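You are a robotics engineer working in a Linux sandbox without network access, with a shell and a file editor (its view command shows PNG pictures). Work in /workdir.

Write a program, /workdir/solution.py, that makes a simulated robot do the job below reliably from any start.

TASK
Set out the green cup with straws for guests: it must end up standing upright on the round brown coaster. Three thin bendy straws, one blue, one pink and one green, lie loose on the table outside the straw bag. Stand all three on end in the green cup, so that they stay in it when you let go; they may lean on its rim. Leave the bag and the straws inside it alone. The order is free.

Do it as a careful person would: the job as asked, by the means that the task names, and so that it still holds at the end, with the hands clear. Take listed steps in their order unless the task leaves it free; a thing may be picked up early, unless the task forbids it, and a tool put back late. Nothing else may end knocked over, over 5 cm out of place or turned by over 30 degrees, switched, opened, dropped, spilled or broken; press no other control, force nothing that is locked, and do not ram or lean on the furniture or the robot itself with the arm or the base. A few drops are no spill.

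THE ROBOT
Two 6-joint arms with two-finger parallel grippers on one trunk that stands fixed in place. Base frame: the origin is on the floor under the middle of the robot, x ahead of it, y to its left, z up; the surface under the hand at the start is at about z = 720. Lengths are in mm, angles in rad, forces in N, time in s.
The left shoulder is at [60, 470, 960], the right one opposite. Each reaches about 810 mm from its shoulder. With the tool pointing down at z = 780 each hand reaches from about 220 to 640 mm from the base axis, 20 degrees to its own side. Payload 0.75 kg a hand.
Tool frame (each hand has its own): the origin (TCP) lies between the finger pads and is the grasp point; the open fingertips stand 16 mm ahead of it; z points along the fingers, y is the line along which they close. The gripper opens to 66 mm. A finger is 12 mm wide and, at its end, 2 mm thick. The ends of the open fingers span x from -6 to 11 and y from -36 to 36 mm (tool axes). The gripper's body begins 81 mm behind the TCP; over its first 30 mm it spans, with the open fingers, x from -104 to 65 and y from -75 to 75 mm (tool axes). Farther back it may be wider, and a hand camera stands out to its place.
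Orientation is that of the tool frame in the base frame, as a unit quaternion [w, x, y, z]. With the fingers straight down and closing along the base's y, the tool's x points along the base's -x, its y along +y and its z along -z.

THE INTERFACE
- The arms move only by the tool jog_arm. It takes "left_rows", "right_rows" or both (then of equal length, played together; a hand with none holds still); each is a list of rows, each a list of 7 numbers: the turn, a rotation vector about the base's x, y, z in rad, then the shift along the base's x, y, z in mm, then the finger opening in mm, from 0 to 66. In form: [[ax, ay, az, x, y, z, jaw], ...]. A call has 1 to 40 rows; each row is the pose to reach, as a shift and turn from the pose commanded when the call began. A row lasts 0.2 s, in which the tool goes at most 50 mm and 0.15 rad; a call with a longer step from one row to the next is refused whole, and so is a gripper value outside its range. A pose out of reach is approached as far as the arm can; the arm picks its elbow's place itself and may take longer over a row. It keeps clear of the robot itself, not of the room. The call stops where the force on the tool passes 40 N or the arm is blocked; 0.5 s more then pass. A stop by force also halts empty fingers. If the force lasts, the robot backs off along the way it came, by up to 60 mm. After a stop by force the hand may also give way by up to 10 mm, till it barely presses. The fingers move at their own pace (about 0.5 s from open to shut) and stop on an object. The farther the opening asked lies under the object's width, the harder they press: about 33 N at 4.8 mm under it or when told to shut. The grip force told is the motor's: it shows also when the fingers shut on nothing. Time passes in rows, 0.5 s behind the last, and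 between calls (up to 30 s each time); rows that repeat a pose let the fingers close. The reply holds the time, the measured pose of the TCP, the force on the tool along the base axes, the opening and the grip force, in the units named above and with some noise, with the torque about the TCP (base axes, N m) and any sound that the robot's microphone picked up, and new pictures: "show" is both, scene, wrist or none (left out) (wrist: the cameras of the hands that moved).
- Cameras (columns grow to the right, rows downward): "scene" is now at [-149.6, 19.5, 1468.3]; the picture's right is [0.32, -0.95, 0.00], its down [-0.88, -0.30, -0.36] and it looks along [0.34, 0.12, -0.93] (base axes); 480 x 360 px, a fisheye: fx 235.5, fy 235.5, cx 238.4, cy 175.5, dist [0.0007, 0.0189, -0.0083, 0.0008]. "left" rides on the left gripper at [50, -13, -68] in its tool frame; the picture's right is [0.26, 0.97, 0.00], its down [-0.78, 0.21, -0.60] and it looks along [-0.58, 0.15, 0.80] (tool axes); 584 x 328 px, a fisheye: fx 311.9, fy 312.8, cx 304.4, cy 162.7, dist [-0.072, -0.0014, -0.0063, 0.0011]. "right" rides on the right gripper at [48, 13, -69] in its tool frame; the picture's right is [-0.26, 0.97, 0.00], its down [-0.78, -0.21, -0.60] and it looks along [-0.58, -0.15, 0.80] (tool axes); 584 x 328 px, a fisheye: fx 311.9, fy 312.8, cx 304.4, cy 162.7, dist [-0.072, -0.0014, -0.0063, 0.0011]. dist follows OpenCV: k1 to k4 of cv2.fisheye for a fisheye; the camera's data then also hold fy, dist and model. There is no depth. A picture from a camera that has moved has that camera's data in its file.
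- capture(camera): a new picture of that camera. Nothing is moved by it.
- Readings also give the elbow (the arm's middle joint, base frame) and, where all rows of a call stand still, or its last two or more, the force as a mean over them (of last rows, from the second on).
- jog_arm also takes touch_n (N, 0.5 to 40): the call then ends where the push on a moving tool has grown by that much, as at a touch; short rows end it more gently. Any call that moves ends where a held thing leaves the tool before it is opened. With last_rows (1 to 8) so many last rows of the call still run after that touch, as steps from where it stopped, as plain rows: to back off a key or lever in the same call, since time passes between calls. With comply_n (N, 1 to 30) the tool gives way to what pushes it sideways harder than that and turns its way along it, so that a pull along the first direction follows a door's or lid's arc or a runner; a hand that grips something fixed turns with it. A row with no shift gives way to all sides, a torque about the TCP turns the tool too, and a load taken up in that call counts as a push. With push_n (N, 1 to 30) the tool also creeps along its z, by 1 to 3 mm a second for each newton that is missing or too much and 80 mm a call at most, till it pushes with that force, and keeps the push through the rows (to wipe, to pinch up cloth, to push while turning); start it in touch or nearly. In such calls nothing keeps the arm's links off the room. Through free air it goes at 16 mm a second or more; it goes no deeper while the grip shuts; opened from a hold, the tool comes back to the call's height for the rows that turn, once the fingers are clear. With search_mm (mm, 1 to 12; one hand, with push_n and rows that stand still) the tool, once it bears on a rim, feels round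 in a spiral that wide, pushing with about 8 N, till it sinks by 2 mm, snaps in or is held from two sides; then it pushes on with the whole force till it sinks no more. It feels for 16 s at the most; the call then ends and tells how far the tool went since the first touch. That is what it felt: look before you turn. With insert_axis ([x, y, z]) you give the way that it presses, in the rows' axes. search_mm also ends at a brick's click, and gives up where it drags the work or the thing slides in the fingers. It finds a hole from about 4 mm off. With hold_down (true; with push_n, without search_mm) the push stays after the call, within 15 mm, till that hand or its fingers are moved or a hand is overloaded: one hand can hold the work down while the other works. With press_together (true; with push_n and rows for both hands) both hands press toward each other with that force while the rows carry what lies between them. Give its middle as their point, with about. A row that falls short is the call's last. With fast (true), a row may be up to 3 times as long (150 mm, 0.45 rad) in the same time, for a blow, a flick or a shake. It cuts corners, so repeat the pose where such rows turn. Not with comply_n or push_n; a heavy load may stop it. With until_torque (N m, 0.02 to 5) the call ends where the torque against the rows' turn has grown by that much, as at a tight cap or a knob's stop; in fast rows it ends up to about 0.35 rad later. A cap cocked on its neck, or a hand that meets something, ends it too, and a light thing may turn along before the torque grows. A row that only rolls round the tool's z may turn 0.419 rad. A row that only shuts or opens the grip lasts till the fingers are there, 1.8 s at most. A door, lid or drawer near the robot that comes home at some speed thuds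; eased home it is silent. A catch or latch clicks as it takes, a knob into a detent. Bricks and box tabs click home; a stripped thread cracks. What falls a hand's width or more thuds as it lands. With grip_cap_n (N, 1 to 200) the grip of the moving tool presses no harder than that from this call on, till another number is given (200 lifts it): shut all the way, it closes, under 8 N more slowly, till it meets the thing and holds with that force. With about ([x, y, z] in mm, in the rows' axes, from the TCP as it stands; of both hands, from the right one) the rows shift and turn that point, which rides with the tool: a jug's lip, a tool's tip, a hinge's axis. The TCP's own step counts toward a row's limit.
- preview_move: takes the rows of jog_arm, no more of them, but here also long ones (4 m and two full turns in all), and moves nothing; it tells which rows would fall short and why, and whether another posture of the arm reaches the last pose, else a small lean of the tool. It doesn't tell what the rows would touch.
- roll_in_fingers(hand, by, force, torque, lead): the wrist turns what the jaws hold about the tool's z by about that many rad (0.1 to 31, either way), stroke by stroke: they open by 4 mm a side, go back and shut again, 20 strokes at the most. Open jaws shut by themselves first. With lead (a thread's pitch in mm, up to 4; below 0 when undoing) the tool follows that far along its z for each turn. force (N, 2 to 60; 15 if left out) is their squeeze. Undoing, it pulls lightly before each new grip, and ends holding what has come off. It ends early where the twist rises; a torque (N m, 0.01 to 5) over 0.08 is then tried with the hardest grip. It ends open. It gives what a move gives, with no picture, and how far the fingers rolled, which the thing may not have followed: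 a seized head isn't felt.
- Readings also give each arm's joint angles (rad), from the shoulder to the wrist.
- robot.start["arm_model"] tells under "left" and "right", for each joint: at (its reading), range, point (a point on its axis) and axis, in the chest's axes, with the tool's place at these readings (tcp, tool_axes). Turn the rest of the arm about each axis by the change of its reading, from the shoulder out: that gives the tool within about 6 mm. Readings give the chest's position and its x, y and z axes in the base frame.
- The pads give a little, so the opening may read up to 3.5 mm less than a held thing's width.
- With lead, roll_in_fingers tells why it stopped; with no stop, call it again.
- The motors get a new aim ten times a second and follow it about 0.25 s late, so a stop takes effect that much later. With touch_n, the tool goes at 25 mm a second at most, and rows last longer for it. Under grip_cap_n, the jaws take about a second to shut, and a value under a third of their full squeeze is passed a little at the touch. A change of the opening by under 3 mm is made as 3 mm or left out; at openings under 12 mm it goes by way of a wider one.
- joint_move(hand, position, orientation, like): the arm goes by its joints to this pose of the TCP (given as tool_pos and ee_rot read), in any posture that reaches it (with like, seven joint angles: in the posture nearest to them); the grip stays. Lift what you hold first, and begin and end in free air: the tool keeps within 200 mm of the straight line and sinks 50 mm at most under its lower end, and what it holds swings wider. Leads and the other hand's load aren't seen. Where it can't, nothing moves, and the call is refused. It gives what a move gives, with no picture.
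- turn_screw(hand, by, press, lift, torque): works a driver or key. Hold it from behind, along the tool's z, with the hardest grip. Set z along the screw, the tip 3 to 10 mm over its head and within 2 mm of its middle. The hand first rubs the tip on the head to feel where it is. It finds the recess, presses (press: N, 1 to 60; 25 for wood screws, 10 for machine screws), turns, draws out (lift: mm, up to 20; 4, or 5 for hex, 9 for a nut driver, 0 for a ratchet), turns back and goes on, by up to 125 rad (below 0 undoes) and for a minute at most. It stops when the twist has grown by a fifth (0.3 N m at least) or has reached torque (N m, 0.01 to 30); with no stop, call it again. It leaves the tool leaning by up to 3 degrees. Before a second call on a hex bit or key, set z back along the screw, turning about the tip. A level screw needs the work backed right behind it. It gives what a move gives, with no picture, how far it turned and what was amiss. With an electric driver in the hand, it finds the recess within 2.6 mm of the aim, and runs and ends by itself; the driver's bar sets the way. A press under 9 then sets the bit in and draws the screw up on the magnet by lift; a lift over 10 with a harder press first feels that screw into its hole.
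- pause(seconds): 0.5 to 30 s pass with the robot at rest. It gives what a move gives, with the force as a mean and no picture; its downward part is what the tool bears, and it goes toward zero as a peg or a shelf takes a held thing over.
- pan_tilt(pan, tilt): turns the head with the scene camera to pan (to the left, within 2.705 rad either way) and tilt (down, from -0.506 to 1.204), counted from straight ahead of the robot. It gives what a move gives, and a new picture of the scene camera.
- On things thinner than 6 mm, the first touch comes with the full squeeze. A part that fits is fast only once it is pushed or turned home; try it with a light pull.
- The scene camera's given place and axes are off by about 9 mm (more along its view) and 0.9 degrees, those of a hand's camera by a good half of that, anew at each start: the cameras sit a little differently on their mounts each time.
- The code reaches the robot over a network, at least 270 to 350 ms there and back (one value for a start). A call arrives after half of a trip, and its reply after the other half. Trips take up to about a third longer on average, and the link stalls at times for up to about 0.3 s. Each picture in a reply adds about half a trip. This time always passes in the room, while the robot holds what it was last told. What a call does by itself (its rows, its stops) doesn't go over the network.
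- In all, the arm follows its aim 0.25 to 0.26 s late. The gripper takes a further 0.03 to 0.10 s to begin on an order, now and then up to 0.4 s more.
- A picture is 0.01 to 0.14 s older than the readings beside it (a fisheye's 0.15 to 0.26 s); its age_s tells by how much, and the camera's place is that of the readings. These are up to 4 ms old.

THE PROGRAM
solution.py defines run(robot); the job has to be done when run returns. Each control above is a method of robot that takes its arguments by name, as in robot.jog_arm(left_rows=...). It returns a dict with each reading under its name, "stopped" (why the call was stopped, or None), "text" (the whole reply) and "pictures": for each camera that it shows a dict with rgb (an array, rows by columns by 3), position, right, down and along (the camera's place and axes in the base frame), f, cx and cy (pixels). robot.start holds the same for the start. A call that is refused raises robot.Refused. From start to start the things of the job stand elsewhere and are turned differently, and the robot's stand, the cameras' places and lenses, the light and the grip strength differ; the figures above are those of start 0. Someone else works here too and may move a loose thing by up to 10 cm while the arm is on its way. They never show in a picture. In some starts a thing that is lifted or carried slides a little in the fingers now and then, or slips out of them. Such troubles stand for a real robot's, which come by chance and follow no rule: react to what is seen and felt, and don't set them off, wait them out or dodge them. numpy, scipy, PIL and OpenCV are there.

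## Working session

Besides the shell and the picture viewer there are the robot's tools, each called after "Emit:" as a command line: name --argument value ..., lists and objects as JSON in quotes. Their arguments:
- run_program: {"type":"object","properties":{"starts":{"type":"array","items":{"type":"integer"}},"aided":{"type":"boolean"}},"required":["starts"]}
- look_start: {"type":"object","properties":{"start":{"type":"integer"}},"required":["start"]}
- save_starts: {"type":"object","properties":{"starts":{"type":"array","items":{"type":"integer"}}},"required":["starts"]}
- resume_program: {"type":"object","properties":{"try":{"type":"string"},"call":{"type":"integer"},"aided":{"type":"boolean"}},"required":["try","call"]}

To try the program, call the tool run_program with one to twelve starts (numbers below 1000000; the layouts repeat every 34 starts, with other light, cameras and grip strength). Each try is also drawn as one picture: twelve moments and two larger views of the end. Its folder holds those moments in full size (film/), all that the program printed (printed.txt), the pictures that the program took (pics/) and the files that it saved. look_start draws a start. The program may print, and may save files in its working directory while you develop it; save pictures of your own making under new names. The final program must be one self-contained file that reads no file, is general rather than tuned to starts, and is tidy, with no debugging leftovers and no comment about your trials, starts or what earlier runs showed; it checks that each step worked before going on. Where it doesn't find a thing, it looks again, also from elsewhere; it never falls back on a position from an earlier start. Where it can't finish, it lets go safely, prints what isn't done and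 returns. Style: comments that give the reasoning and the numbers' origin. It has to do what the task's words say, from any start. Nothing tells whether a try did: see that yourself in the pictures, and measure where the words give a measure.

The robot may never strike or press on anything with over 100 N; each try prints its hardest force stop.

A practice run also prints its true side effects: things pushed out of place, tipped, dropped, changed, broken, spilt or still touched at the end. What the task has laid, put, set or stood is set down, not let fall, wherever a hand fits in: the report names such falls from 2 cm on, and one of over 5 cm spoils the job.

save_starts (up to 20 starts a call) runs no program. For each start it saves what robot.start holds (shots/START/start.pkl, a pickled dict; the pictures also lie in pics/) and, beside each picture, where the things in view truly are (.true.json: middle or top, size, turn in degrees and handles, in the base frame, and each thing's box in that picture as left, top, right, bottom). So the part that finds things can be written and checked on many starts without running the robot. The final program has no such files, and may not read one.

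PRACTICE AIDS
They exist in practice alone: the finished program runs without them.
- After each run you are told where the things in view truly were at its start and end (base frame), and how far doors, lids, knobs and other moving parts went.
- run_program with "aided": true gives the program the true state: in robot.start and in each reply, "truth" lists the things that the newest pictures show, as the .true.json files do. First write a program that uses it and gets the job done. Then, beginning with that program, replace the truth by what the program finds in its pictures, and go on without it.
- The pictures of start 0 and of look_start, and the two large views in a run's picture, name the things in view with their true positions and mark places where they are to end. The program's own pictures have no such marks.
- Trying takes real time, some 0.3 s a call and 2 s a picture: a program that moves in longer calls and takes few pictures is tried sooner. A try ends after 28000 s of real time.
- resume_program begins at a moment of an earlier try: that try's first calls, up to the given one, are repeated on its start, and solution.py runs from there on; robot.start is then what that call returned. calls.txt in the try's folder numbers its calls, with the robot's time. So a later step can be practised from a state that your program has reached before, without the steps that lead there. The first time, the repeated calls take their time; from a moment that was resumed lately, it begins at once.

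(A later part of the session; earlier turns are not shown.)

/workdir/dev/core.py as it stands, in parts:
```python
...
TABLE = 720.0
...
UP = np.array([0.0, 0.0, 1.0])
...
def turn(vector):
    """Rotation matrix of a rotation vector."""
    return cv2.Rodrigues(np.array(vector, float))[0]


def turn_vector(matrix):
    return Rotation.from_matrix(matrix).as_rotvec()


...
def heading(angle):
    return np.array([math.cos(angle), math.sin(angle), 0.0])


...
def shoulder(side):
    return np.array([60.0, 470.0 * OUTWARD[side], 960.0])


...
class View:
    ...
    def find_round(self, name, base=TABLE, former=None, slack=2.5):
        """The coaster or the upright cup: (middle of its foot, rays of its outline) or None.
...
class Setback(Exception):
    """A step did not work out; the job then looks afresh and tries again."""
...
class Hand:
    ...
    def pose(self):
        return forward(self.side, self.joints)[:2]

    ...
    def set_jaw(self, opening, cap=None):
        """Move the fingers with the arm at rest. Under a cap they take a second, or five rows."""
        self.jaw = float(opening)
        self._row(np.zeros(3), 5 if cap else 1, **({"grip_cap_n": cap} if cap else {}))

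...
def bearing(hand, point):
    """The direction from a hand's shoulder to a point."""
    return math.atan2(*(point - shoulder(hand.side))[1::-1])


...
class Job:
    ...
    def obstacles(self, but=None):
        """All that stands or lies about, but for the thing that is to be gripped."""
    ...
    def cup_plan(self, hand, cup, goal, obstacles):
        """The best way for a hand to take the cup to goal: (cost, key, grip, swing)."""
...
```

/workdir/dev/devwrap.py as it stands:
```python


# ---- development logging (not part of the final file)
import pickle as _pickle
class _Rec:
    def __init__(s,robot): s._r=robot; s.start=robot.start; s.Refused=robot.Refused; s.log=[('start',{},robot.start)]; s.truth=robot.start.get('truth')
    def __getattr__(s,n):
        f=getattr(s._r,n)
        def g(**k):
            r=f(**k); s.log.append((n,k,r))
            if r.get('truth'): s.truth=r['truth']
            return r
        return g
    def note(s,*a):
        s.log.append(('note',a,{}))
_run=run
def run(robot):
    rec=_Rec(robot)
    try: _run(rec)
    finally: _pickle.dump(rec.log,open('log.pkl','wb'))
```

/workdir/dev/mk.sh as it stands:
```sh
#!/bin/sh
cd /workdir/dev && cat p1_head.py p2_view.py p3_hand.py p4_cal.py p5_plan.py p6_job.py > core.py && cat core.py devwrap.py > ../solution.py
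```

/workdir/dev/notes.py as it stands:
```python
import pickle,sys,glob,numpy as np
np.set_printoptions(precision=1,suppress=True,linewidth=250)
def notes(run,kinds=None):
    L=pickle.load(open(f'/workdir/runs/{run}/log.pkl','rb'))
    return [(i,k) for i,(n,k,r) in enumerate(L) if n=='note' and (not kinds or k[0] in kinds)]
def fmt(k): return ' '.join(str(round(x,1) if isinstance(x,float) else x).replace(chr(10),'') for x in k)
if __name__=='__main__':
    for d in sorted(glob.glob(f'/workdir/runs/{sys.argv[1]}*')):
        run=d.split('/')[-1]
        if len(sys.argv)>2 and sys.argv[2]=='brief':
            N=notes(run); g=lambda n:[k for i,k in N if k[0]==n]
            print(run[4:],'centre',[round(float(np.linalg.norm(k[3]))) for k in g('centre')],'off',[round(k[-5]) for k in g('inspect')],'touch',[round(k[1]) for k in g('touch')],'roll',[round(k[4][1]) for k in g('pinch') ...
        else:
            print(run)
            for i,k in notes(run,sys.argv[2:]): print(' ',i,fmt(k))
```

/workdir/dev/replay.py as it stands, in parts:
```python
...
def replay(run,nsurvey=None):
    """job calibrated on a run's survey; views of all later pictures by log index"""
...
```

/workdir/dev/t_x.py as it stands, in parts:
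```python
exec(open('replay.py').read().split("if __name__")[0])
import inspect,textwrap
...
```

Emit:
run_program --starts '[2,4,9,13,18,27]'

```text
start 2: the program ran to its end; ended at 236 s after 112 calls; force stops 0; side effects: none; picture: runs/036_start2/film.png
truly, at the start (base frame, mm): green straw cup middle [678.0, 142.0, 772.0], turned 141.0 degrees; coaster middle [481.0, -5.0, 723.0], turned 63.0 degrees; short bendy straw middle [386.0, 235.0, 723.0], turned 69.0 degrees; green cup top [682.0, 149.0, 724.0], turned 141.0 degrees; short bendy straw middle [341.0, 38.0, 723.0], turned 50.0 degrees; short bendy straw middle [292.0, -140.0, 723.0], turned -90.0 degrees; tumbler middle [542.0, -250.0, 766.0], turned -90.0 degrees; straw bag middle [654.0, 382.0, 731.0]; tumbler middle [652.0, -240.0, 766.0], turned -90.0 degrees; teaspoon middle [522.0, -370.0, 727.0], turned -10.0 degrees
truly, at the end (base frame, mm): green straw cup middle [476.0, -12.0, 778.0], turned 137.0 degrees; coaster middle [481.0, -5.0, 723.0], turned 63.0 degrees; short bendy straw middle [386.0, 235.0, 723.0], turned 69.0 degrees; green cup top [480.0, -6.0, 730.0], turned 137.0 degrees; short bendy straw middle [341.0, 38.0, 723.0], turned 50.0 degrees; short bendy straw middle [292.0, -140.0, 723.0], turned -90.0 degrees; teaspoon middle [522.0, -370.0, 727.0], turned -10.0 degrees; sponge middle [512.0, -620.0, 736.0]; tumbler middle [542.0, -250.0, 766.0], turned -90.0 degrees; water jug middle [643.0, -500.0, 825.0], turned -110.0 degrees; lid middle [662.0, -660.0, 998.0], turned -90.0 degrees
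truly, parts that move: far loop of the green cup turns from 0 (shut) to 160 (open) degrees: 0 at the start, 0 to 2.2 on the way, 1.9 at the end
lean 16.279460488406098 tilt 42.96951588657725
lean 0.6851670160929476 tilt 40.777883744695735
lean 0.1922658564568766 tilt 40.81243148662458
Done.

start 4: the program ran to its end; ended at 240 s after 110 calls; force stops 0; side effects: none; picture: runs/036_start4/film.png
truly, at the start (base frame, mm): green straw cup middle [717.0, 252.0, 772.0], turned 77.0 degrees; coaster middle [501.0, 156.0, 723.0], turned 94.0 degrees; short bendy straw middle [293.0, 176.0, 723.0], turned -93.0 degrees; green cup top [725.0, 251.0, 724.0], turned 77.0 degrees; short bendy straw middle [241.0, -8.0, 723.0], turned -100.0 degrees; short bendy straw middle [432.0, -183.0, 723.0], turned 93.0 degrees; far loop of the green cup middle [699.0, 290.0, 793.0], turned to 0.0 degrees (shut 0.0, open 160.0); tumbler middle [700.0, -200.0, 766.0], turned -90.0 degrees; straw bag middle [655.0, 432.0, 731.0]; teaspoon middle [680.0, -320.0, 727.0], turned -10.0 degrees
truly, at the end (base frame, mm): green straw cup middle [490.0, 159.0, 778.0], turned 59.0 degrees; coaster middle [501.0, 156.0, 723.0], turned 94.0 degrees; short bendy straw middle [293.0, 176.0, 723.0], turned -93.0 degrees; green cup top [497.0, 156.0, 730.0], turned 59.0 degrees; short bendy straw middle [241.0, -8.0, 723.0], turned -100.0 degrees; short bendy straw middle [432.0, -183.0, 723.0], turned 93.0 degrees; far loop of the green cup middle [484.0, 202.0, 799.0], turned to 0.9 degrees (shut 0.0, open 160.0)
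truly, parts that move: far loop of the green cup turns from 0 (shut) to 160 (open) degrees: 0 at the start, 0 to 0.9 on the way, 0.9 at the end; near loop of the green cup turns from 0 (shut) to 160 (open) degrees: 0 at the start, 0 to 1.9 on the way, 1.6 at the end
lean -16.36118737644114 tilt 33.78626708020158
lean -0.5016253075557024 tilt 31.02685503647421
lean -0.30334038921716655 tilt 31.569841116541234
Done.

start 9: the program ran to its end; ended at 234 s after 107 calls; force stops 0; side effects: none; picture: runs/036_start9/film.png
truly, at the start (base frame, mm): green straw cup middle [663.0, 131.0, 772.0], turned 20.0 degrees; coaster middle [493.0, -112.0, 723.0], turned -13.0 degrees; short bendy straw middle [523.0, 51.0, 723.0], turned 88.0 degrees; short bendy straw middle [410.0, -316.0, 723.0], turned 5.0 degrees; short bendy straw middle [477.0, -272.0, 723.0], turned -175.0 degrees; tumbler middle [670.0, -386.0, 766.0], turned -90.0 degrees; teaspoon middle [650.0, -506.0, 727.0], turned -10.0 degrees; tumbler middle [780.0, -376.0, 766.0], turned -90.0 degrees
truly, at the end (base frame, mm): green straw cup middle [485.0, -107.0, 778.0], turned 20.0 degrees; coaster middle [494.0, -112.0, 723.0], turned -13.0 degrees; short bendy straw middle [523.0, 51.0, 723.0], turned 88.0 degrees; green cup top [488.0, -114.0, 730.0], turned 20.0 degrees; short bendy straw middle [410.0, -316.0, 723.0], turned 5.0 degrees; short bendy straw middle [477.0, -272.0, 723.0], turned -175.0 degrees; near loop of the green cup middle [469.0, -158.0, 799.0], turned to 1.6 degrees (shut 0.0, open 160.0)
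truly, parts that move: near loop of the green cup turns from 0 (shut) to 160 (open) degrees: 0 at the start, 0 to 1.6 on the way, 1.6 at the end; far loop of the green cup turns from 0 (shut) to 160 (open) degrees: 0 at the start, 0 to 2.4 on the way, 2.4 at the end
lean -15.98555130283898 tilt 51.80438132788055
lean -0.5588974718101696 tilt 50.785823640843354
lean -0.46358947786380467 tilt 52.10320066009775
Done.

start 13: the program ran to its end; ended at 223 s after 103 calls; force stops 0; side effects: none; picture: runs/036_start13/film.png
truly, at the start (base frame, mm): green straw cup middle [706.0, 224.0, 772.0], turned -39.0 degrees; coaster middle [524.0, 13.0, 723.0], turned 175.0 degrees; short bendy straw middle [326.0, 211.0, 723.0], turned -130.0 degrees; short bendy straw middle [270.0, -144.0, 723.0], turned -95.0 degrees; short bendy straw middle [308.0, -140.0, 723.0], turned -90.0 degrees; tumbler middle [558.0, -250.0, 766.0], turned -90.0 degrees; near loop of the green cup middle [655.0, 211.0, 793.0], turned to 0.0 degrees (shut 0.0, open 160.0); tumbler middle [668.0, -240.0, 766.0], turned -90.0 degrees; teaspoon middle [538.0, -370.0, 727.0], turned -10.0 degrees
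truly, at the end (base frame, mm): green straw cup middle [529.0, 20.0, 778.0], turned -52.0 degrees; coaster middle [524.0, 13.0, 723.0], turned 175.0 degrees; short bendy straw middle [326.0, 211.0, 723.0], turned -130.0 degrees; short bendy straw middle [270.0, -144.0, 723.0], turned -95.0 degrees; short bendy straw middle [308.0, -140.0, 723.0], turned -90.0 degrees; teaspoon middle [538.0, -370.0, 727.0], turned -10.0 degrees; sponge middle [528.0, -620.0, 736.0]; tumbler middle [558.0, -250.0, 766.0], turned -90.0 degrees; water jug middle [658.0, -500.0, 825.0], turned -110.0 degrees; lid middle [678.0, -660.0, 998.0], turned -90.0 degrees
truly, parts that move: near loop of the green cup turns from 0 (shut) to 160 (open) degrees: 0 at the start, 0 to 4.3 on the way, 3.9 at the end
lean -16.223285158277765 tilt 34.006571618807385
lean -0.5942441306997593 tilt 31.38992622131988
Done.

start 18: the program ran to its end; ended at 245 s after 113 calls; force stops 0; side effects: none; picture: runs/036_start18/film.png
truly, at the start (base frame, mm): green straw cup middle [688.0, 179.0, 772.0], turned -116.0 degrees; coaster middle [492.0, 47.0, 723.0], turned 144.0 degrees; short bendy straw middle [330.0, 234.0, 723.0], turned 128.0 degrees; green cup top [681.0, 182.0, 724.0], turned -116.0 degrees; short bendy straw middle [234.0, -12.0, 723.0], turned -104.0 degrees; short bendy straw middle [350.0, -40.0, 723.0], turned -90.0 degrees; near loop of the green cup middle [665.0, 226.0, 793.0], turned to 0.0 degrees (shut 0.0, open 160.0); tumbler middle [600.0, -150.0, 766.0], turned -90.0 degrees; teaspoon middle [580.0, -270.0, 727.0], turned -10.0 degrees
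truly, at the end (base frame, mm): green straw cup middle [501.0, 45.0, 778.0], turned -110.0 degrees; coaster middle [492.0, 47.0, 723.0], turned 144.0 degrees; short bendy straw middle [330.0, 234.0, 723.0], turned 128.0 degrees; green cup top [493.0, 46.0, 730.0], turned -110.0 degrees; short bendy straw middle [234.0, -12.0, 723.0], turned -104.0 degrees; short bendy straw middle [350.0, -40.0, 723.0], turned -90.0 degrees; lid middle [630.0, -650.0, 951.0], turned -90.0 degrees; sponge middle [570.0, -520.0, 736.0]; lid middle [720.0, -560.0, 998.0], turned -90.0 degrees; juice carton middle [630.0, -650.0, 836.0], turned -90.0 degrees; near loop of the green cup middle [472.0, 89.0, 799.0], turned to 1.8 degrees (shut 0.0, open 160.0)
truly, parts that move: near loop of the green cup turns from 0 (shut) to 160 (open) degrees: 0 at the start, 0 to 1.9 on the way, 1.8 at the end; far loop of the green cup turns from 0 (shut) to 160 (open) degrees: 0 at the start, 0 to 2.7 on the way, 1.7 at the end
lean -16.183200641954752 tilt 34.194786538989575
lean -0.01623893897891726 tilt 30.97114964109985
lean -0.9560948374933345 tilt 32.50372857238255
Done.

start 27: the program ran to its end; ended at 247 s after 111 calls; force stops 0; side effects: none; picture: runs/036_start27/film.png
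truly, at the start (base frame, mm): green straw cup middle [669.0, 167.0, 772.0], turned 26.0 degrees; coaster middle [520.0, 18.0, 723.0], turned -74.0 degrees; short bendy straw middle [418.0, 169.0, 723.0], turned 17.0 degrees; short bendy straw middle [260.0, -132.0, 723.0], turned 72.0 degrees; short bendy straw middle [475.0, -166.0, 723.0], turned -138.0 degrees; far loop of the green cup middle [688.0, 206.0, 793.0], turned to 0.0 degrees (shut 0.0, open 160.0); tumbler middle [618.0, -300.0, 766.0], turned -90.0 degrees; straw bag middle [704.0, 332.0, 731.0]; tumbler middle [728.0, -290.0, 766.0], turned -90.0 degrees; teaspoon middle [598.0, -420.0, 727.0], turned -10.0 degrees
truly, at the end (base frame, mm): green straw cup middle [514.0, 16.0, 778.0], turned 40.0 degrees; coaster middle [520.0, 18.0, 723.0], turned -74.0 degrees; short bendy straw middle [418.0, 169.0, 723.0], turned 17.0 degrees; green cup top [520.0, 11.0, 730.0], turned 40.0 degrees; short bendy straw middle [260.0, -132.0, 723.0], turned 72.0 degrees; short bendy straw middle [475.0, -166.0, 723.0], turned -138.0 degrees; teaspoon middle [598.0, -420.0, 727.0], turned -10.0 degrees; tumbler middle [618.0, -300.0, 766.0], turned -90.0 degrees
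truly, parts that move: far loop of the green cup turns from 0 (shut) to 160 (open) degrees: 0 at the start, 0 to 1.4 on the way, 1.4 at the end; near loop of the green cup turns from 0 (shut) to 160 (open) degrees: 0 at the start, 0 to 2.7 on the way, 2.4 at the end
lean -16.150908847832667 tilt 33.43726566548437
lean -0.7040935197311787 tilt 31.035313800874864
lean -0.3127773928984007 tilt 31.470647864334122
Done.
```

```bash
cd /workdir/dev && cat > e16.py <<'EOF'

# experiment: first put the cup at the edge of reach, then go on as usual; lose it once in mid-carry
_cc=Job.choose_for_cup
def _cfc(self):
    if not getattr(self,'far',0):
        h=self.hands[0]
        for d in (748,744,740,735,730):
            spot=shoulder('left')*(1,1,0)+d*heading(bearing(h,self.cup)-0.08)+TABLE*UP
            p=self.cup_plan(h,self.cup,spot,self.obstacles('cup'))
            if p[0]<math.inf: print('far spot',d,spot); return (h,*p[1:],spot)
    return _cc(self)
Job.choose_for_cup=_cfc
_ca=Job.carry_cup
def _carry(self,hand,goal,swing,height):
    self.far=getattr(self,'far',0)+1
    print('carry',self.far,np.round(self.cup),'lean %.0f tilt %.0f'%(math.degrees(math.asin(hand.pose[1][2,1])),math.degrees(math.acos(-hand.pose[1][2,2]))))
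    if self.far==2:
        sl=hand.slide; n=[0]
        def slide(pose,**k):
            n[0]+=1
            if n[0]==2:
                del hand.slide
                a=hand.pose; sl((a[0]+0.72*(pose[0]-a[0]),turn(0.72*turn_vector(pose[1]@a[1].T))@a[1]),**k)
                hand.set_jaw(20); hand.set_jaw(0); raise Setback('injected slip')
            return sl(pose,**k)
        hand.slide=slide
    return _ca(self,hand,goal,swing,height)
Job.carry_cup=_carry
Job.undone=lambda self: [] if self.cup_placed else ['cup']
EOF
cat core.py e16.py devwrap.py > ../solution.py
```

```text
(no output)
```

Emit:
run_program --starts '[2,13,22,26]'

```text
start 2: the program ran to its end; ended at 429 s after 216 calls; force stops 0; side effects: none; picture: runs/037_start2/film.png
truly, at the start (base frame, mm): green straw cup middle [678.0, 142.0, 772.0], turned 141.0 degrees; coaster middle [481.0, -5.0, 723.0], turned 63.0 degrees; short bendy straw middle [386.0, 235.0, 723.0], turned 69.0 degrees; green cup top [682.0, 149.0, 724.0], turned 141.0 degrees; short bendy straw middle [341.0, 38.0, 723.0], turned 50.0 degrees; short bendy straw middle [292.0, -140.0, 723.0], turned -90.0 degrees; tumbler middle [542.0, -250.0, 766.0], turned -90.0 degrees; straw bag middle [654.0, 382.0, 731.0]; tumbler middle [652.0, -240.0, 766.0], turned -90.0 degrees; teaspoon middle [522.0, -370.0, 727.0], turned -10.0 degrees
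truly, at the end (base frame, mm): green straw cup middle [476.0, -8.0, 778.0], turned 116.0 degrees; coaster middle [481.0, -5.0, 723.0], turned 63.0 degrees; short bendy straw middle [386.0, 235.0, 723.0], turned 69.0 degrees; green cup top [483.0, -3.0, 730.0], turned 116.0 degrees; short bendy straw middle [341.0, 38.0, 723.0], turned 50.0 degrees; short bendy straw middle [292.0, -140.0, 723.0], turned -90.0 degrees; teaspoon middle [522.0, -370.0, 727.0], turned -10.0 degrees; sponge middle [512.0, -620.0, 736.0]; tumbler middle [542.0, -250.0, 766.0], turned -90.0 degrees; water jug middle [643.0, -500.0, 825.0], turned -110.0 degrees; lid middle [662.0, -660.0, 998.0], turned -90.0 degrees
truly, parts that move: far loop of the green cup turns from 0 (shut) to 160 (open) degrees: 0 at the start, 0 to 1.9 on the way, 1.5 at the end; near loop of the green cup turns from 0 (shut) to 160 (open) degrees: 10.4 at the start, 7.2 to 10.4 on the way, 7.2 at the end
far spot 748 [701.37754221  85.11190152 720.        ]
carry 1 [693. 155. 720.] lean -0 tilt 50
Setback: no hand can take the cup to the coaster
Setback: no hand can take the cup to the coaster
Setback: no hand can take the cup to the coaster
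carry 2 [711.  83. 720.] lean 16 tilt 53
Setback: injected slip
carry 3 [554.  23. 720.] lean -0 tilt 41
carry 4 [503.  -6. 726.] lean -0 tilt 42
carry 5 [498.  -7. 726.] lean -1 tilt 43
Done.

start 13: the program ran to its end; ended at 405 s after 185 calls; force stops 0; side effects: none; picture: runs/037_start13/film.png
truly, at the start (base frame, mm): green straw cup middle [706.0, 224.0, 772.0], turned -39.0 degrees; coaster middle [524.0, 13.0, 723.0], turned 175.0 degrees; short bendy straw middle [326.0, 211.0, 723.0], turned -130.0 degrees; short bendy straw middle [270.0, -144.0, 723.0], turned -95.0 degrees; short bendy straw middle [308.0, -140.0, 723.0], turned -90.0 degrees; tumbler middle [558.0, -250.0, 766.0], turned -90.0 degrees; near loop of the green cup middle [655.0, 211.0, 793.0], turned to 0.0 degrees (shut 0.0, open 160.0); tumbler middle [668.0, -240.0, 766.0], turned -90.0 degrees; teaspoon middle [538.0, -370.0, 727.0], turned -10.0 degrees
truly, at the end (base frame, mm): green straw cup middle [534.0, 15.0, 778.0], turned -60.0 degrees; coaster middle [524.0, 13.0, 723.0], turned 175.0 degrees; short bendy straw middle [326.0, 211.0, 723.0], turned -130.0 degrees; short bendy straw middle [270.0, -144.0, 723.0], turned -95.0 degrees; short bendy straw middle [308.0, -140.0, 723.0], turned -90.0 degrees; teaspoon middle [538.0, -370.0, 727.0], turned -10.0 degrees; sponge middle [528.0, -620.0, 736.0]; tumbler middle [558.0, -250.0, 766.0], turned -90.0 degrees; water jug middle [658.0, -500.0, 825.0], turned -110.0 degrees; lid middle [678.0, -660.0, 998.0], turned -90.0 degrees
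truly, parts that move: near loop of the green cup turns from 0 (shut) to 160 (open) degrees: 0 at the start, 0 to 1.6 on the way, 0.8 at the end
far spot 748 [730.56554808 138.56999876 720.        ]
far spot 748 [730.56554808 138.56999876 720.        ]
carry 1 [701. 216. 720.] lean 0 tilt 50
Setback: the left arm cannot reach that far
carry 2 [710. 208. 720.] lean 0 tilt 50
Setback: injected slip
carry 3 [591.  59. 720.] lean 0 tilt 40
carry 4 [531.   9. 726.] lean 1 tilt 41
carry 5 [529.  15. 726.] lean 0 tilt 41
Done.

start 22: the program ran to its end; ended at 250 s after 127 calls; force stops 0; side effects: none; picture: runs/037_start22/film.png
truly, at the start (base frame, mm): green straw cup middle [637.0, 153.0, 772.0], turned -90.0 degrees; coaster middle [490.0, -72.0, 723.0], turned 42.0 degrees; short bendy straw middle [361.0, 208.0, 723.0], turned -133.0 degrees; green cup top [629.0, 152.0, 724.0], turned -90.0 degrees; short bendy straw middle [261.0, -191.0, 723.0], turned -77.0 degrees; short bendy straw middle [486.0, -181.0, 723.0], turned 172.0 degrees; tumbler middle [637.0, -250.0, 766.0], turned -90.0 degrees
truly, at the end (base frame, mm): green straw cup middle [706.0, 46.0, 772.0], turned -113.0 degrees; coaster middle [490.0, -72.0, 723.0], turned 42.0 degrees; short bendy straw middle [361.0, 208.0, 723.0], turned -133.0 degrees; short bendy straw middle [261.0, -191.0, 723.0], turned -77.0 degrees; short bendy straw middle [486.0, -181.0, 723.0], turned 172.0 degrees
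truly, parts that move: near loop of the green cup turns from 0 (shut) to 160 (open) degrees: 0 at the start, 0 to 1.4 on the way, 0.8 at the end; far loop of the green cup turns from 0 (shut) to 160 (open) degrees: 0 at the start, 0 to 1.2 on the way, 1.1 at the end
far spot 748 [681.17483398  53.29167799 720.        ]
carry 1 [630. 150. 720.] lean 0 tilt 50
Setback: no hand can take the cup to the coaster
Setback: no hand can take the cup to the coaster
Setback: no hand can take the cup to the coaster
Setback: no hand can take the cup to the coaster
Setback: no hand can take the cup to the coaster
Not done: cup

start 26: the program ran to its end; ended at 382 s after 171 calls; force stops 1, the hardest at 40 N; side effects: none; picture: runs/037_start26/film.png
truly, at the start (base frame, mm): green straw cup middle [676.0, 217.0, 772.0], turned 160.0 degrees; coaster middle [495.0, -6.0, 723.0], turned -5.0 degrees; short bendy straw middle [394.0, 150.0, 723.0], turned 69.0 degrees; short bendy straw middle [293.0, -183.0, 723.0], turned -74.0 degrees; short bendy straw middle [352.0, -140.0, 723.0], turned -90.0 degrees; tumbler middle [602.0, -250.0, 766.0], turned -90.0 degrees; teaspoon middle [582.0, -370.0, 727.0], turned -10.0 degrees; tumbler middle [712.0, -240.0, 766.0], turned -90.0 degrees; tumbler middle [717.0, -340.0, 766.0], turned -90.0 degrees
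truly, at the end (base frame, mm): green straw cup middle [450.0, -31.0, 778.0], turned 132.0 degrees; coaster middle [454.0, -22.0, 723.0], turned -8.0 degrees; short bendy straw middle [394.0, 150.0, 723.0], turned 69.0 degrees; green cup top [455.0, -25.0, 730.0], turned 132.0 degrees; short bendy straw middle [293.0, -183.0, 723.0], turned -74.0 degrees; short bendy straw middle [352.0, -140.0, 723.0], turned -90.0 degrees; teaspoon middle [582.0, -370.0, 727.0], turned -10.0 degrees; sponge middle [572.0, -620.0, 736.0]; tumbler middle [602.0, -250.0, 766.0], turned -90.0 degrees
truly, parts that move: far loop of the green cup turns from 0 (shut) to 160 (open) degrees: 0 at the start, 0 to 3.9 on the way, 3.4 at the end; near loop of the green cup turns from 0 (shut) to 160 (open) degrees: 0 at the start, 0 to 5.8 on the way, 5.4 at the end
far spot 748 [733.15897563 143.86966788 720.        ]
carry 1 [677. 231. 720.] lean 0 tilt 50
Setback: the left arm was stopped (stopped in row 5 (left hand): the force on the tool passed its limit at 40 N (the readings are from after the stop); the commanded pose is now the measured one)
carry 2 [737. 138. 720.] lean 16 tilt 52
Setback: injected slip
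carry 3 [599.  42. 720.] lean -0 tilt 40
Done.
```

```bash
cd /workdir/dev && python3 notes.py 037_start26; cat > t_y.py <<'EOF'
exec(open('replay.py').read().split("if __name__")[0])
run=sys.argv[1]
L,j,view,idx,views=replay(run)
for i in idx[len(views)-1:]:
    v=view(i); c=v.find_round('cup',723); k=v.find_round('coaster')
    print(i,v.camera[0],'cup',c and c[0][:2].round(),'coaster',k and k[0][:2].round())
EOF
python3 t_y.py 037_start26
```

```text
037_start26
  62 rim l [-5.   1.1] [3.  0.6] [ 2.   0.6 -0.1]
  73 down 5.4 [ 1.  -1.6  2.2]
  91 inspect 280.9 0 [740.7 135. ] 0 3
  106 rim l [-5.4  3. ] [1.8 0.4] [-0.3 -1.  -0.6]
  118 down 0.0 [ 0.   0.  30.9]
  133 inspect 158.9 2 [599.7  38.6] 0 3
  148 rim l [-2.2  4.4] [ 1.9 -1. ] [-1.7 -0.9  1.3]
  161 down 5.4 [ 2.2 -1.   0.8]
  166 centre True True [-3.2  1.3]
  179 inspect 3.0 2 [454.5 -23.4] 0 3
50 s cup [675. 228.] coaster [496.  -4.]
54 l cup [674. 230.] coaster None
59 l cup [677. 231.] coaster None
87 l cup [741. 133.] coaster None
89 r cup [733. 129.] coaster None
90 s cup [737. 134.] coaster [496.  -2.]
97 l cup [735. 138.] coaster None
102 l cup [737. 138.] coaster None
129 l cup [597.  40.] coaster [456. -22.]
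131 r cup [599.  38.] coaster [455. -20.]
132 s cup [596.  38.] coaster [452. -20.]
140 l cup [597.  43.] coaster [456. -19.]
144 l cup [599.  42.] coaster None
165 r cup [465. -14.] coaster [457. -18.]
175 l cup [462. -30.] coaster [456. -23.]
177 r cup [461. -17.] coaster [456. -19.]
178 s cup [457. -23.] coaster None
```

```bash
cd /workdir/dev && cat > e17.py <<'EOF'

# experiment: with two straws in, the cup is taken off the coaster
_cc=Job.choose_for_cup
def _cfc(self):
    if len(self.standing)==2 and not getattr(self,'off',0):
        P=[]
        for h in self.hands:
            for a in (90,135,45,225,180):
                spot=self.coaster+100*heading(math.radians(a))
                if min(np.linalg.norm((np.linspace(*e,20)-spot)[:,:2],axis=1).min() for e in self.lying.values())>60:
                    P.append((*self.cup_plan(h,self.cup,spot,self.obstacles('cup')),h,spot)); break
        p=min(P,key=lambda p:p[0]); print('off',p[0],p[-1]); return (p[4],*p[1:4],p[5])
    return _cc(self)
Job.choose_for_cup=_cfc
_ca=Job.carry_cup
def _carry(self,hand,goal,swing,height):
    if len(self.standing)==2: self.off=1
    print('carry',np.round(self.cup),len(self.standing))
    return _ca(self,hand,goal,swing,height)
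Job.carry_cup=_carry
_st=Job.step
def _step(self):
    if len(self.standing)==2 and not getattr(self,'off',0): self.cup_placed=False
    _st(self)
Job.step=_step
EOF
cat core.py e17.py devwrap.py > ../solution.py
```

```text
(no output)
```

Emit:
run_program --starts '[29,31,32]'

```text
start 29: the program ran to its end; ended at 709 s after 348 calls; force stops 0; side effects: none; picture: runs/038_start29/film.png
truly, at the start (base frame, mm): green straw cup middle [535.0, 64.0, 772.0], turned 132.0 degrees; coaster middle [626.0, -126.0, 723.0], turned -73.0 degrees; short bendy straw middle [310.0, 107.0, 723.0], turned -55.0 degrees; green cup top [540.0, 70.0, 724.0], turned 132.0 degrees; short bendy straw middle [325.0, -163.0, 723.0], turned 8.0 degrees; short bendy straw middle [510.0, -420.0, 723.0], turned -107.0 degrees; far loop of the green cup middle [493.0, 71.0, 793.0], turned to 0.0 degrees (shut 0.0, open 160.0); straw bag middle [654.0, 332.0, 731.0]; tumbler middle [670.0, -421.0, 766.0], turned -90.0 degrees
truly, at the end (base frame, mm): green straw cup middle [627.0, -130.0, 778.0], turned 163.0 degrees; coaster middle [627.0, -126.0, 723.0], turned -73.0 degrees; short bendy straw middle [626.0, -143.0, 812.0], turned -99.0 degrees; short bendy straw middle [638.0, -147.0, 812.0], turned -40.0 degrees; short bendy straw middle [605.0, -118.0, 810.0], turned -27.0 degrees
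truly, parts that move: far loop of the green cup turns from 0 (shut) to 160 (open) degrees: 0 at the start, 0 to 4.4 on the way, 3.5 at the end; near loop of the green cup turns from 0 (shut) to 160 (open) degrees: 0 at the start, 0 to 4.7 on the way, 2 at the end
carry [547.  60. 720.] 0
carry [ 634. -136.  726.] 0
off 5.072172799845832 [628.61304986 -35.84924088 720.        ]
carry [ 631. -133.  726.] 2
carry [632. -32. 720.] 2
carry [ 632. -120.  726.] 2
carry [ 634. -135.  726.] 2
Done.

start 31: the program ran to its end; ended at 668 s after 315 calls; force stops 0; side effects: none; picture: runs/038_start31/film.png
truly, at the start (base frame, mm): green straw cup middle [608.0, 227.0, 772.0], turned -155.0 degrees; coaster middle [504.0, 16.0, 723.0], turned -2.0 degrees; short bendy straw middle [432.0, 195.0, 723.0], turned -85.0 degrees; short bendy straw middle [277.0, -13.0, 723.0], turned 146.0 degrees; short bendy straw middle [549.0, -171.0, 723.0], turned 9.0 degrees; far loop of the green cup middle [589.0, 188.0, 793.0], turned to 0.0 degrees (shut 0.0, open 160.0); tumbler middle [670.0, -322.0, 766.0], turned -90.0 degrees; straw bag middle [654.0, 382.0, 731.0]
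truly, at the end (base frame, mm): green straw cup middle [513.0, 4.0, 778.0], turned -140.0 degrees; coaster middle [504.0, 16.0, 723.0], turned -2.0 degrees; short bendy straw middle [533.0, 15.0, 811.0], turned -141.0 degrees; green cup top [508.0, 9.0, 730.0], turned -140.0 degrees; short bendy straw middle [519.0, -13.0, 811.0], turned 142.0 degrees; short bendy straw middle [496.0, 29.0, 810.0], turned -59.0 degrees
truly, parts that move: far loop of the green cup turns from 0 (shut) to 160 (open) degrees: 0 at the start, 0 to 2.6 on the way, 2.4 at the end; near loop of the green cup turns from 0 (shut) to 160 (open) degrees: 0 at the start, 0 to 0.5 on the way, 0.5 at the end
carry [606. 229. 720.] 0
off 0.9474758999602726 [504.58452885 113.80416124 720.        ]
carry [503.  12. 726.] 2
carry [510. 111. 720.] 2
Done.

start 32: the program ran to its end; ended at 729 s after 346 calls; force stops 0; side effects: none; picture: runs/038_start32/film.png
truly, at the start (base frame, mm): green straw cup middle [511.0, 140.0, 772.0], turned -92.0 degrees; coaster middle [530.0, -43.0, 723.0], turned -49.0 degrees; short bendy straw middle [338.0, 213.0, 723.0], turned 122.0 degrees; green cup top [503.0, 139.0, 724.0], turned -92.0 degrees; short bendy straw middle [323.0, -64.0, 723.0], turned 81.0 degrees; short bendy straw middle [357.0, -140.0, 723.0], turned -90.0 degrees; near loop of the green cup middle [470.0, 173.0, 793.0], turned to 0.0 degrees (shut 0.0, open 160.0); tumbler middle [607.0, -250.0, 766.0], turned -90.0 degrees; teaspoon middle [587.0, -370.0, 727.0], turned -10.0 degrees; tumbler middle [717.0, -240.0, 766.0], turned -90.0 degrees; straw bag middle [704.0, 382.0, 731.0]; tumbler middle [722.0, -340.0, 766.0], turned -90.0 degrees
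truly, at the end (base frame, mm): green straw cup middle [540.0, -48.0, 778.0], turned -107.0 degrees; coaster middle [530.0, -46.0, 723.0], turned -50.0 degrees; short bendy straw middle [551.0, -30.0, 811.0], turned -163.0 degrees; green cup top [532.0, -47.0, 730.0], turned -107.0 degrees; short bendy straw middle [533.0, -23.0, 811.0], turned -114.0 degrees; short bendy straw middle [546.0, -67.0, 811.0], turned -69.0 degrees; teaspoon middle [587.0, -370.0, 727.0], turned -10.0 degrees; sponge middle [577.0, -620.0, 736.0]
truly, parts that move: near loop of the green cup turns from 0 (shut) to 160 (open) degrees: 0 at the start, 0 to 3.7 on the way, 2.3 at the end; far loop of the green cup turns from 0 (shut) to 160 (open) degrees: 0 at the start, 0 to 5 on the way, 2 at the end
carry [504. 149. 720.] 0
carry [532. -48. 726.] 0
carry [543. -39. 726.] 0
off 2.86008722911349 [532.60154851  63.78132709 720.        ]
carry [523. -40. 726.] 2
carry [538.  54. 720.] 2
carry [542. -46. 726.] 2
carry [537. -30. 726.] 2
Done.
```

```bash
cd /workdir/dev && ./mk.sh && python3 notes.py 038 brief; grep -n "note(" p*.py | cut -c1-90; awk 'length>100 {print FILENAME":"FNR": "length}' p*.py | wc -l; awk 'length>108 {print FILENAME":"FNR": "length}' p*.py
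```

```text
start29 centre [6, 2, 14, 6] off [2, 2, 2, 100, 3, 3] touch [-1, 1, 2] roll [0, 0, 0] rub 0 w [6.3, 6.3, 7.6] piv [0, 0, 0]
start31 centre [0, 0] off [2, 2, 2, 95, 7, 7] touch [1, 1, 0] roll [0, 0, 0] rub 0 w [6.1, 6.1, 6.1] piv [0, 1, -1]
start32 centre [11, 10, 11, 7] off [8, 8, 9, 89, 2, 3] touch [-1, 0, -1] roll [0, 0, 0] rub 1 w [6.4, 6.4, 6.4] piv [0, 0, 0]
p6_job.py:207:        self.robot.note("inspect", *unseen, off, len(offsets), self.cup[:2],
p6_job.py:297:        self.robot.note("rim", hand.side[0], (former - planned)[:2], (cup - 
p6_job.py:323:            self.robot.note("down", hand.width, hand.pose[0] - end[0])
p6_job.py:341:                self.robot.note("centre", bool(cup), bool(coaster), shift[:2
p6_job.py:422:            self.robot.note("pinch", colour, hand.side[0], way[0], np.degree
p6_job.py:446:        self.robot.note("touch", table - grip[0][2])
p6_job.py:465:                self.robot.note("held", hand.pose[0][2] - table, ((hand.pose
p6_job.py:467:            self.robot.note("RUB", hand.width, free)
p6_job.py:520:            self.robot.note("over", math.degrees(fall), along is not None, n
43
p2_view.py:244: 113
p2_view.py:304: 109
p6_job.py:177: 110
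p6_job.py:207: 113
p6_job.py:276: 109
p6_job.py:282: 111
p6_job.py:297: 124
p6_job.py:339: 109
p6_job.py:371: 111
p6_job.py:387: 110
p6_job.py:422: 131
p6_job.py:465: 129
p6_job.py:520: 141
```

View /workdir/runs/038_start31/film.png

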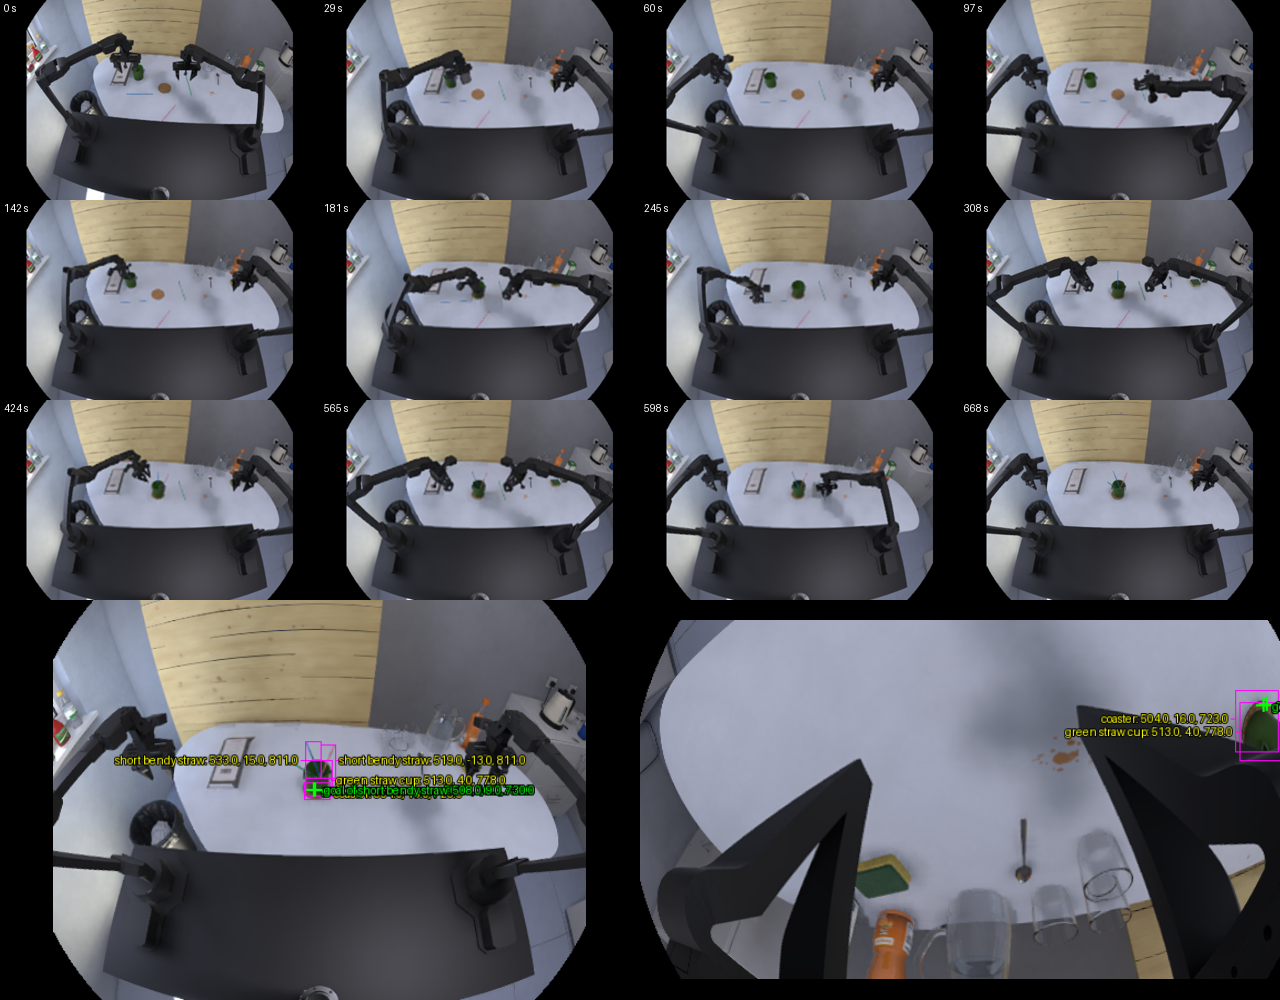

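```bash
cd /workdir/dev && mkdir -p old2 && cp p*.py old2/ && awk 'length>100 && !/robot\.note\(/ {print FILENAME":"FNR":"$0}' p*.py
```

```text
p1_head.py:29:STRAY = 140.0  # someone may move a thing by 100 mm; what is found much farther off is something else
p2_view.py:135:        fits = [fit for fit in fits if fit and (former is None or math.dist(fit[1], former) < STRAY)]
p2_view.py:163:        foot = min((np.r_[guess[:2] + d, base] for d in product(range(-48, 49, 8), repeat=2)), key=misfit)
p2_view.py:173:        facing = np.stack([miss(foot + d, edge[fits]) - miss(foot, edge[fits]) for d in np.eye(3)[:2]])
p2_view.py:236:                        and np.linalg.norm(np.cross(mouth, rays), axis=1).max() < 0.75 * STRAW_LENGTH):
p2_view.py:244:                    and (STRAW_LENGTH - off if all(true) else shortest) < math.dist(*ends) < STRAW_LENGTH + off):
p2_view.py:304:            if np.linalg.norm(np.cross(near, along)) < 25 and 60 < math.dist(near, far) < 1.3 * STRAW_LENGTH:
p3_hand.py:66:        if q is not None and np.all((JOINT_LOW < q - self.offsets) & (q - self.offsets < JOINT_HIGH)):
p3_hand.py:91:            rows.append([*turn_vector(aim[1] @ axes.T).tolist(), *(aim[0] - tcp).tolist(), self.jaw])
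p4_cal.py:72:        by_head = [s.place()[:2] for s in sightings if s.name == name and s.found and not s.view.fine]
p5_plan.py:43:        gaps = np.minimum(gaps, np.linalg.norm(local[:, None] - straw, axis=2).min(1) - STRAW_RADIUS)
p6_job.py:9:          (520, 280, 960, -115, 10, 20), (360, 100, 920, -110, -20, 20), (420, 120, 960, 160, -60, 0))
p6_job.py:92:        for swing, slope, distance in product(np.radians(swings), np.radians(slopes), (370, 430, 310, 500)):
p6_job.py:163:        self.robot.pan_tilt(pan=0.0, tilt=0.9)  # the middle of the picture on the middle of the table
p6_job.py:177:        for slopes, swings in (((35, 50), (0, 20, -20, 40, -40)), ((50, 35), (-35, 35)), ((60, 50), (35, 0))):
p6_job.py:180:                hands = [h for h in hands if self.aim_at(h, self.cup + CUP_HEIGHT * UP, slopes, swings)]
p6_job.py:209:        self.cup_placed = off < OFF_CENTRE * (2 if self.cup_placed or self.tried["placing"] > 2 else 1)
p6_job.py:220:        for degrees, flip, pitch, lean in product(range(0, 360, 15), (1, -1), range(-50, 51, 10), leans):
p6_job.py:225:            grips.append((price + 7 * crowded + (pitch / 35) ** 2 + lean / 5 + self.tried[key], key, grip))
p6_job.py:249:        """(hand, key, grip, swing, goal): to the coaster, or else to where the other hand takes over."""
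p6_job.py:258:        spots = [np.array([x, y, TABLE]) for x, y in product(range(300, 601, 20), range(-120, 121, 20))]
p6_job.py:276:            hovers = [shifted(backed_off(grip, back), up * UP) for back, up in ((110, 0), (50, 30), (0, 50))]
p6_job.py:282:            same_figure = self.figure is None or (figure is not None and abs(wrap(self.figure - figure)) < 0.3)
p6_job.py:289:        hand.slide(shifted(grip, cup - planned + 45 * UP), shifted(grip, cup - planned + 34 * UP), within=5)
p6_job.py:317:            self.cup, self.figure = np.r_[(end[0] + end[1] @ ((cup - grip[0]) @ grip[1]))[:2], TABLE], None
p6_job.py:339:                cup, coaster = view.find_round("cup", goal[2], goal), view.find_round("coaster", TABLE, goal)
p6_job.py:354:        for swing, fall in product(np.radians(range(-75, 76, 15)), np.radians(range(-180, 180, 30))):
p6_job.py:367:        """The easiest pinch: (cost, hand, key, which end, way of pinching, whether to hand over)."""
p6_job.py:371:            key, way = (colour, hand.side, order, flip), (inset, flip, math.radians(pitch), math.radians(roll))
p6_job.py:387:            if price + onward[hold][0] < best[0] and hand.line(backed_off(grip, 60), shifted(grip, -12 * UP)):
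p6_job.py:396:        return min(self.lying[colour], self.lying[colour][::-1], key=lambda e: math.dist(e[0], expected[0]))
p6_job.py:442:        Where the hand leans sideways by slant, closing lifts the lower finger, and the hand follows.
p6_job.py:474:        for x, y, swing in product(range(280, 481, 40), range(-80, 81, 40), np.radians(range(-60, 61, 30))):
p6_job.py:476:            ends = np.array([x, y, TABLE + STRAW_RADIUS]) + np.outer((-0.5, 0.5), STRAW_LENGTH * along)
p6_job.py:482:                options.append((price + math.hypot(x - 350, y) / 100 + abs(swing) + 40 / room, pose, ends))
p6_job.py:519:            pivot = np.zeros(3) if along is None else np.cross(unit(hand.straw[-1] - hand.straw[0]), along)
p6_job.py:555:            f"the {colour} straw is not in the cup" for colour in STRAWS if colour not in self.standing]
p6_job.py:558:        """Do the next thing: the cup first, as it is easier to grip empty, then the easiest straw."""
```

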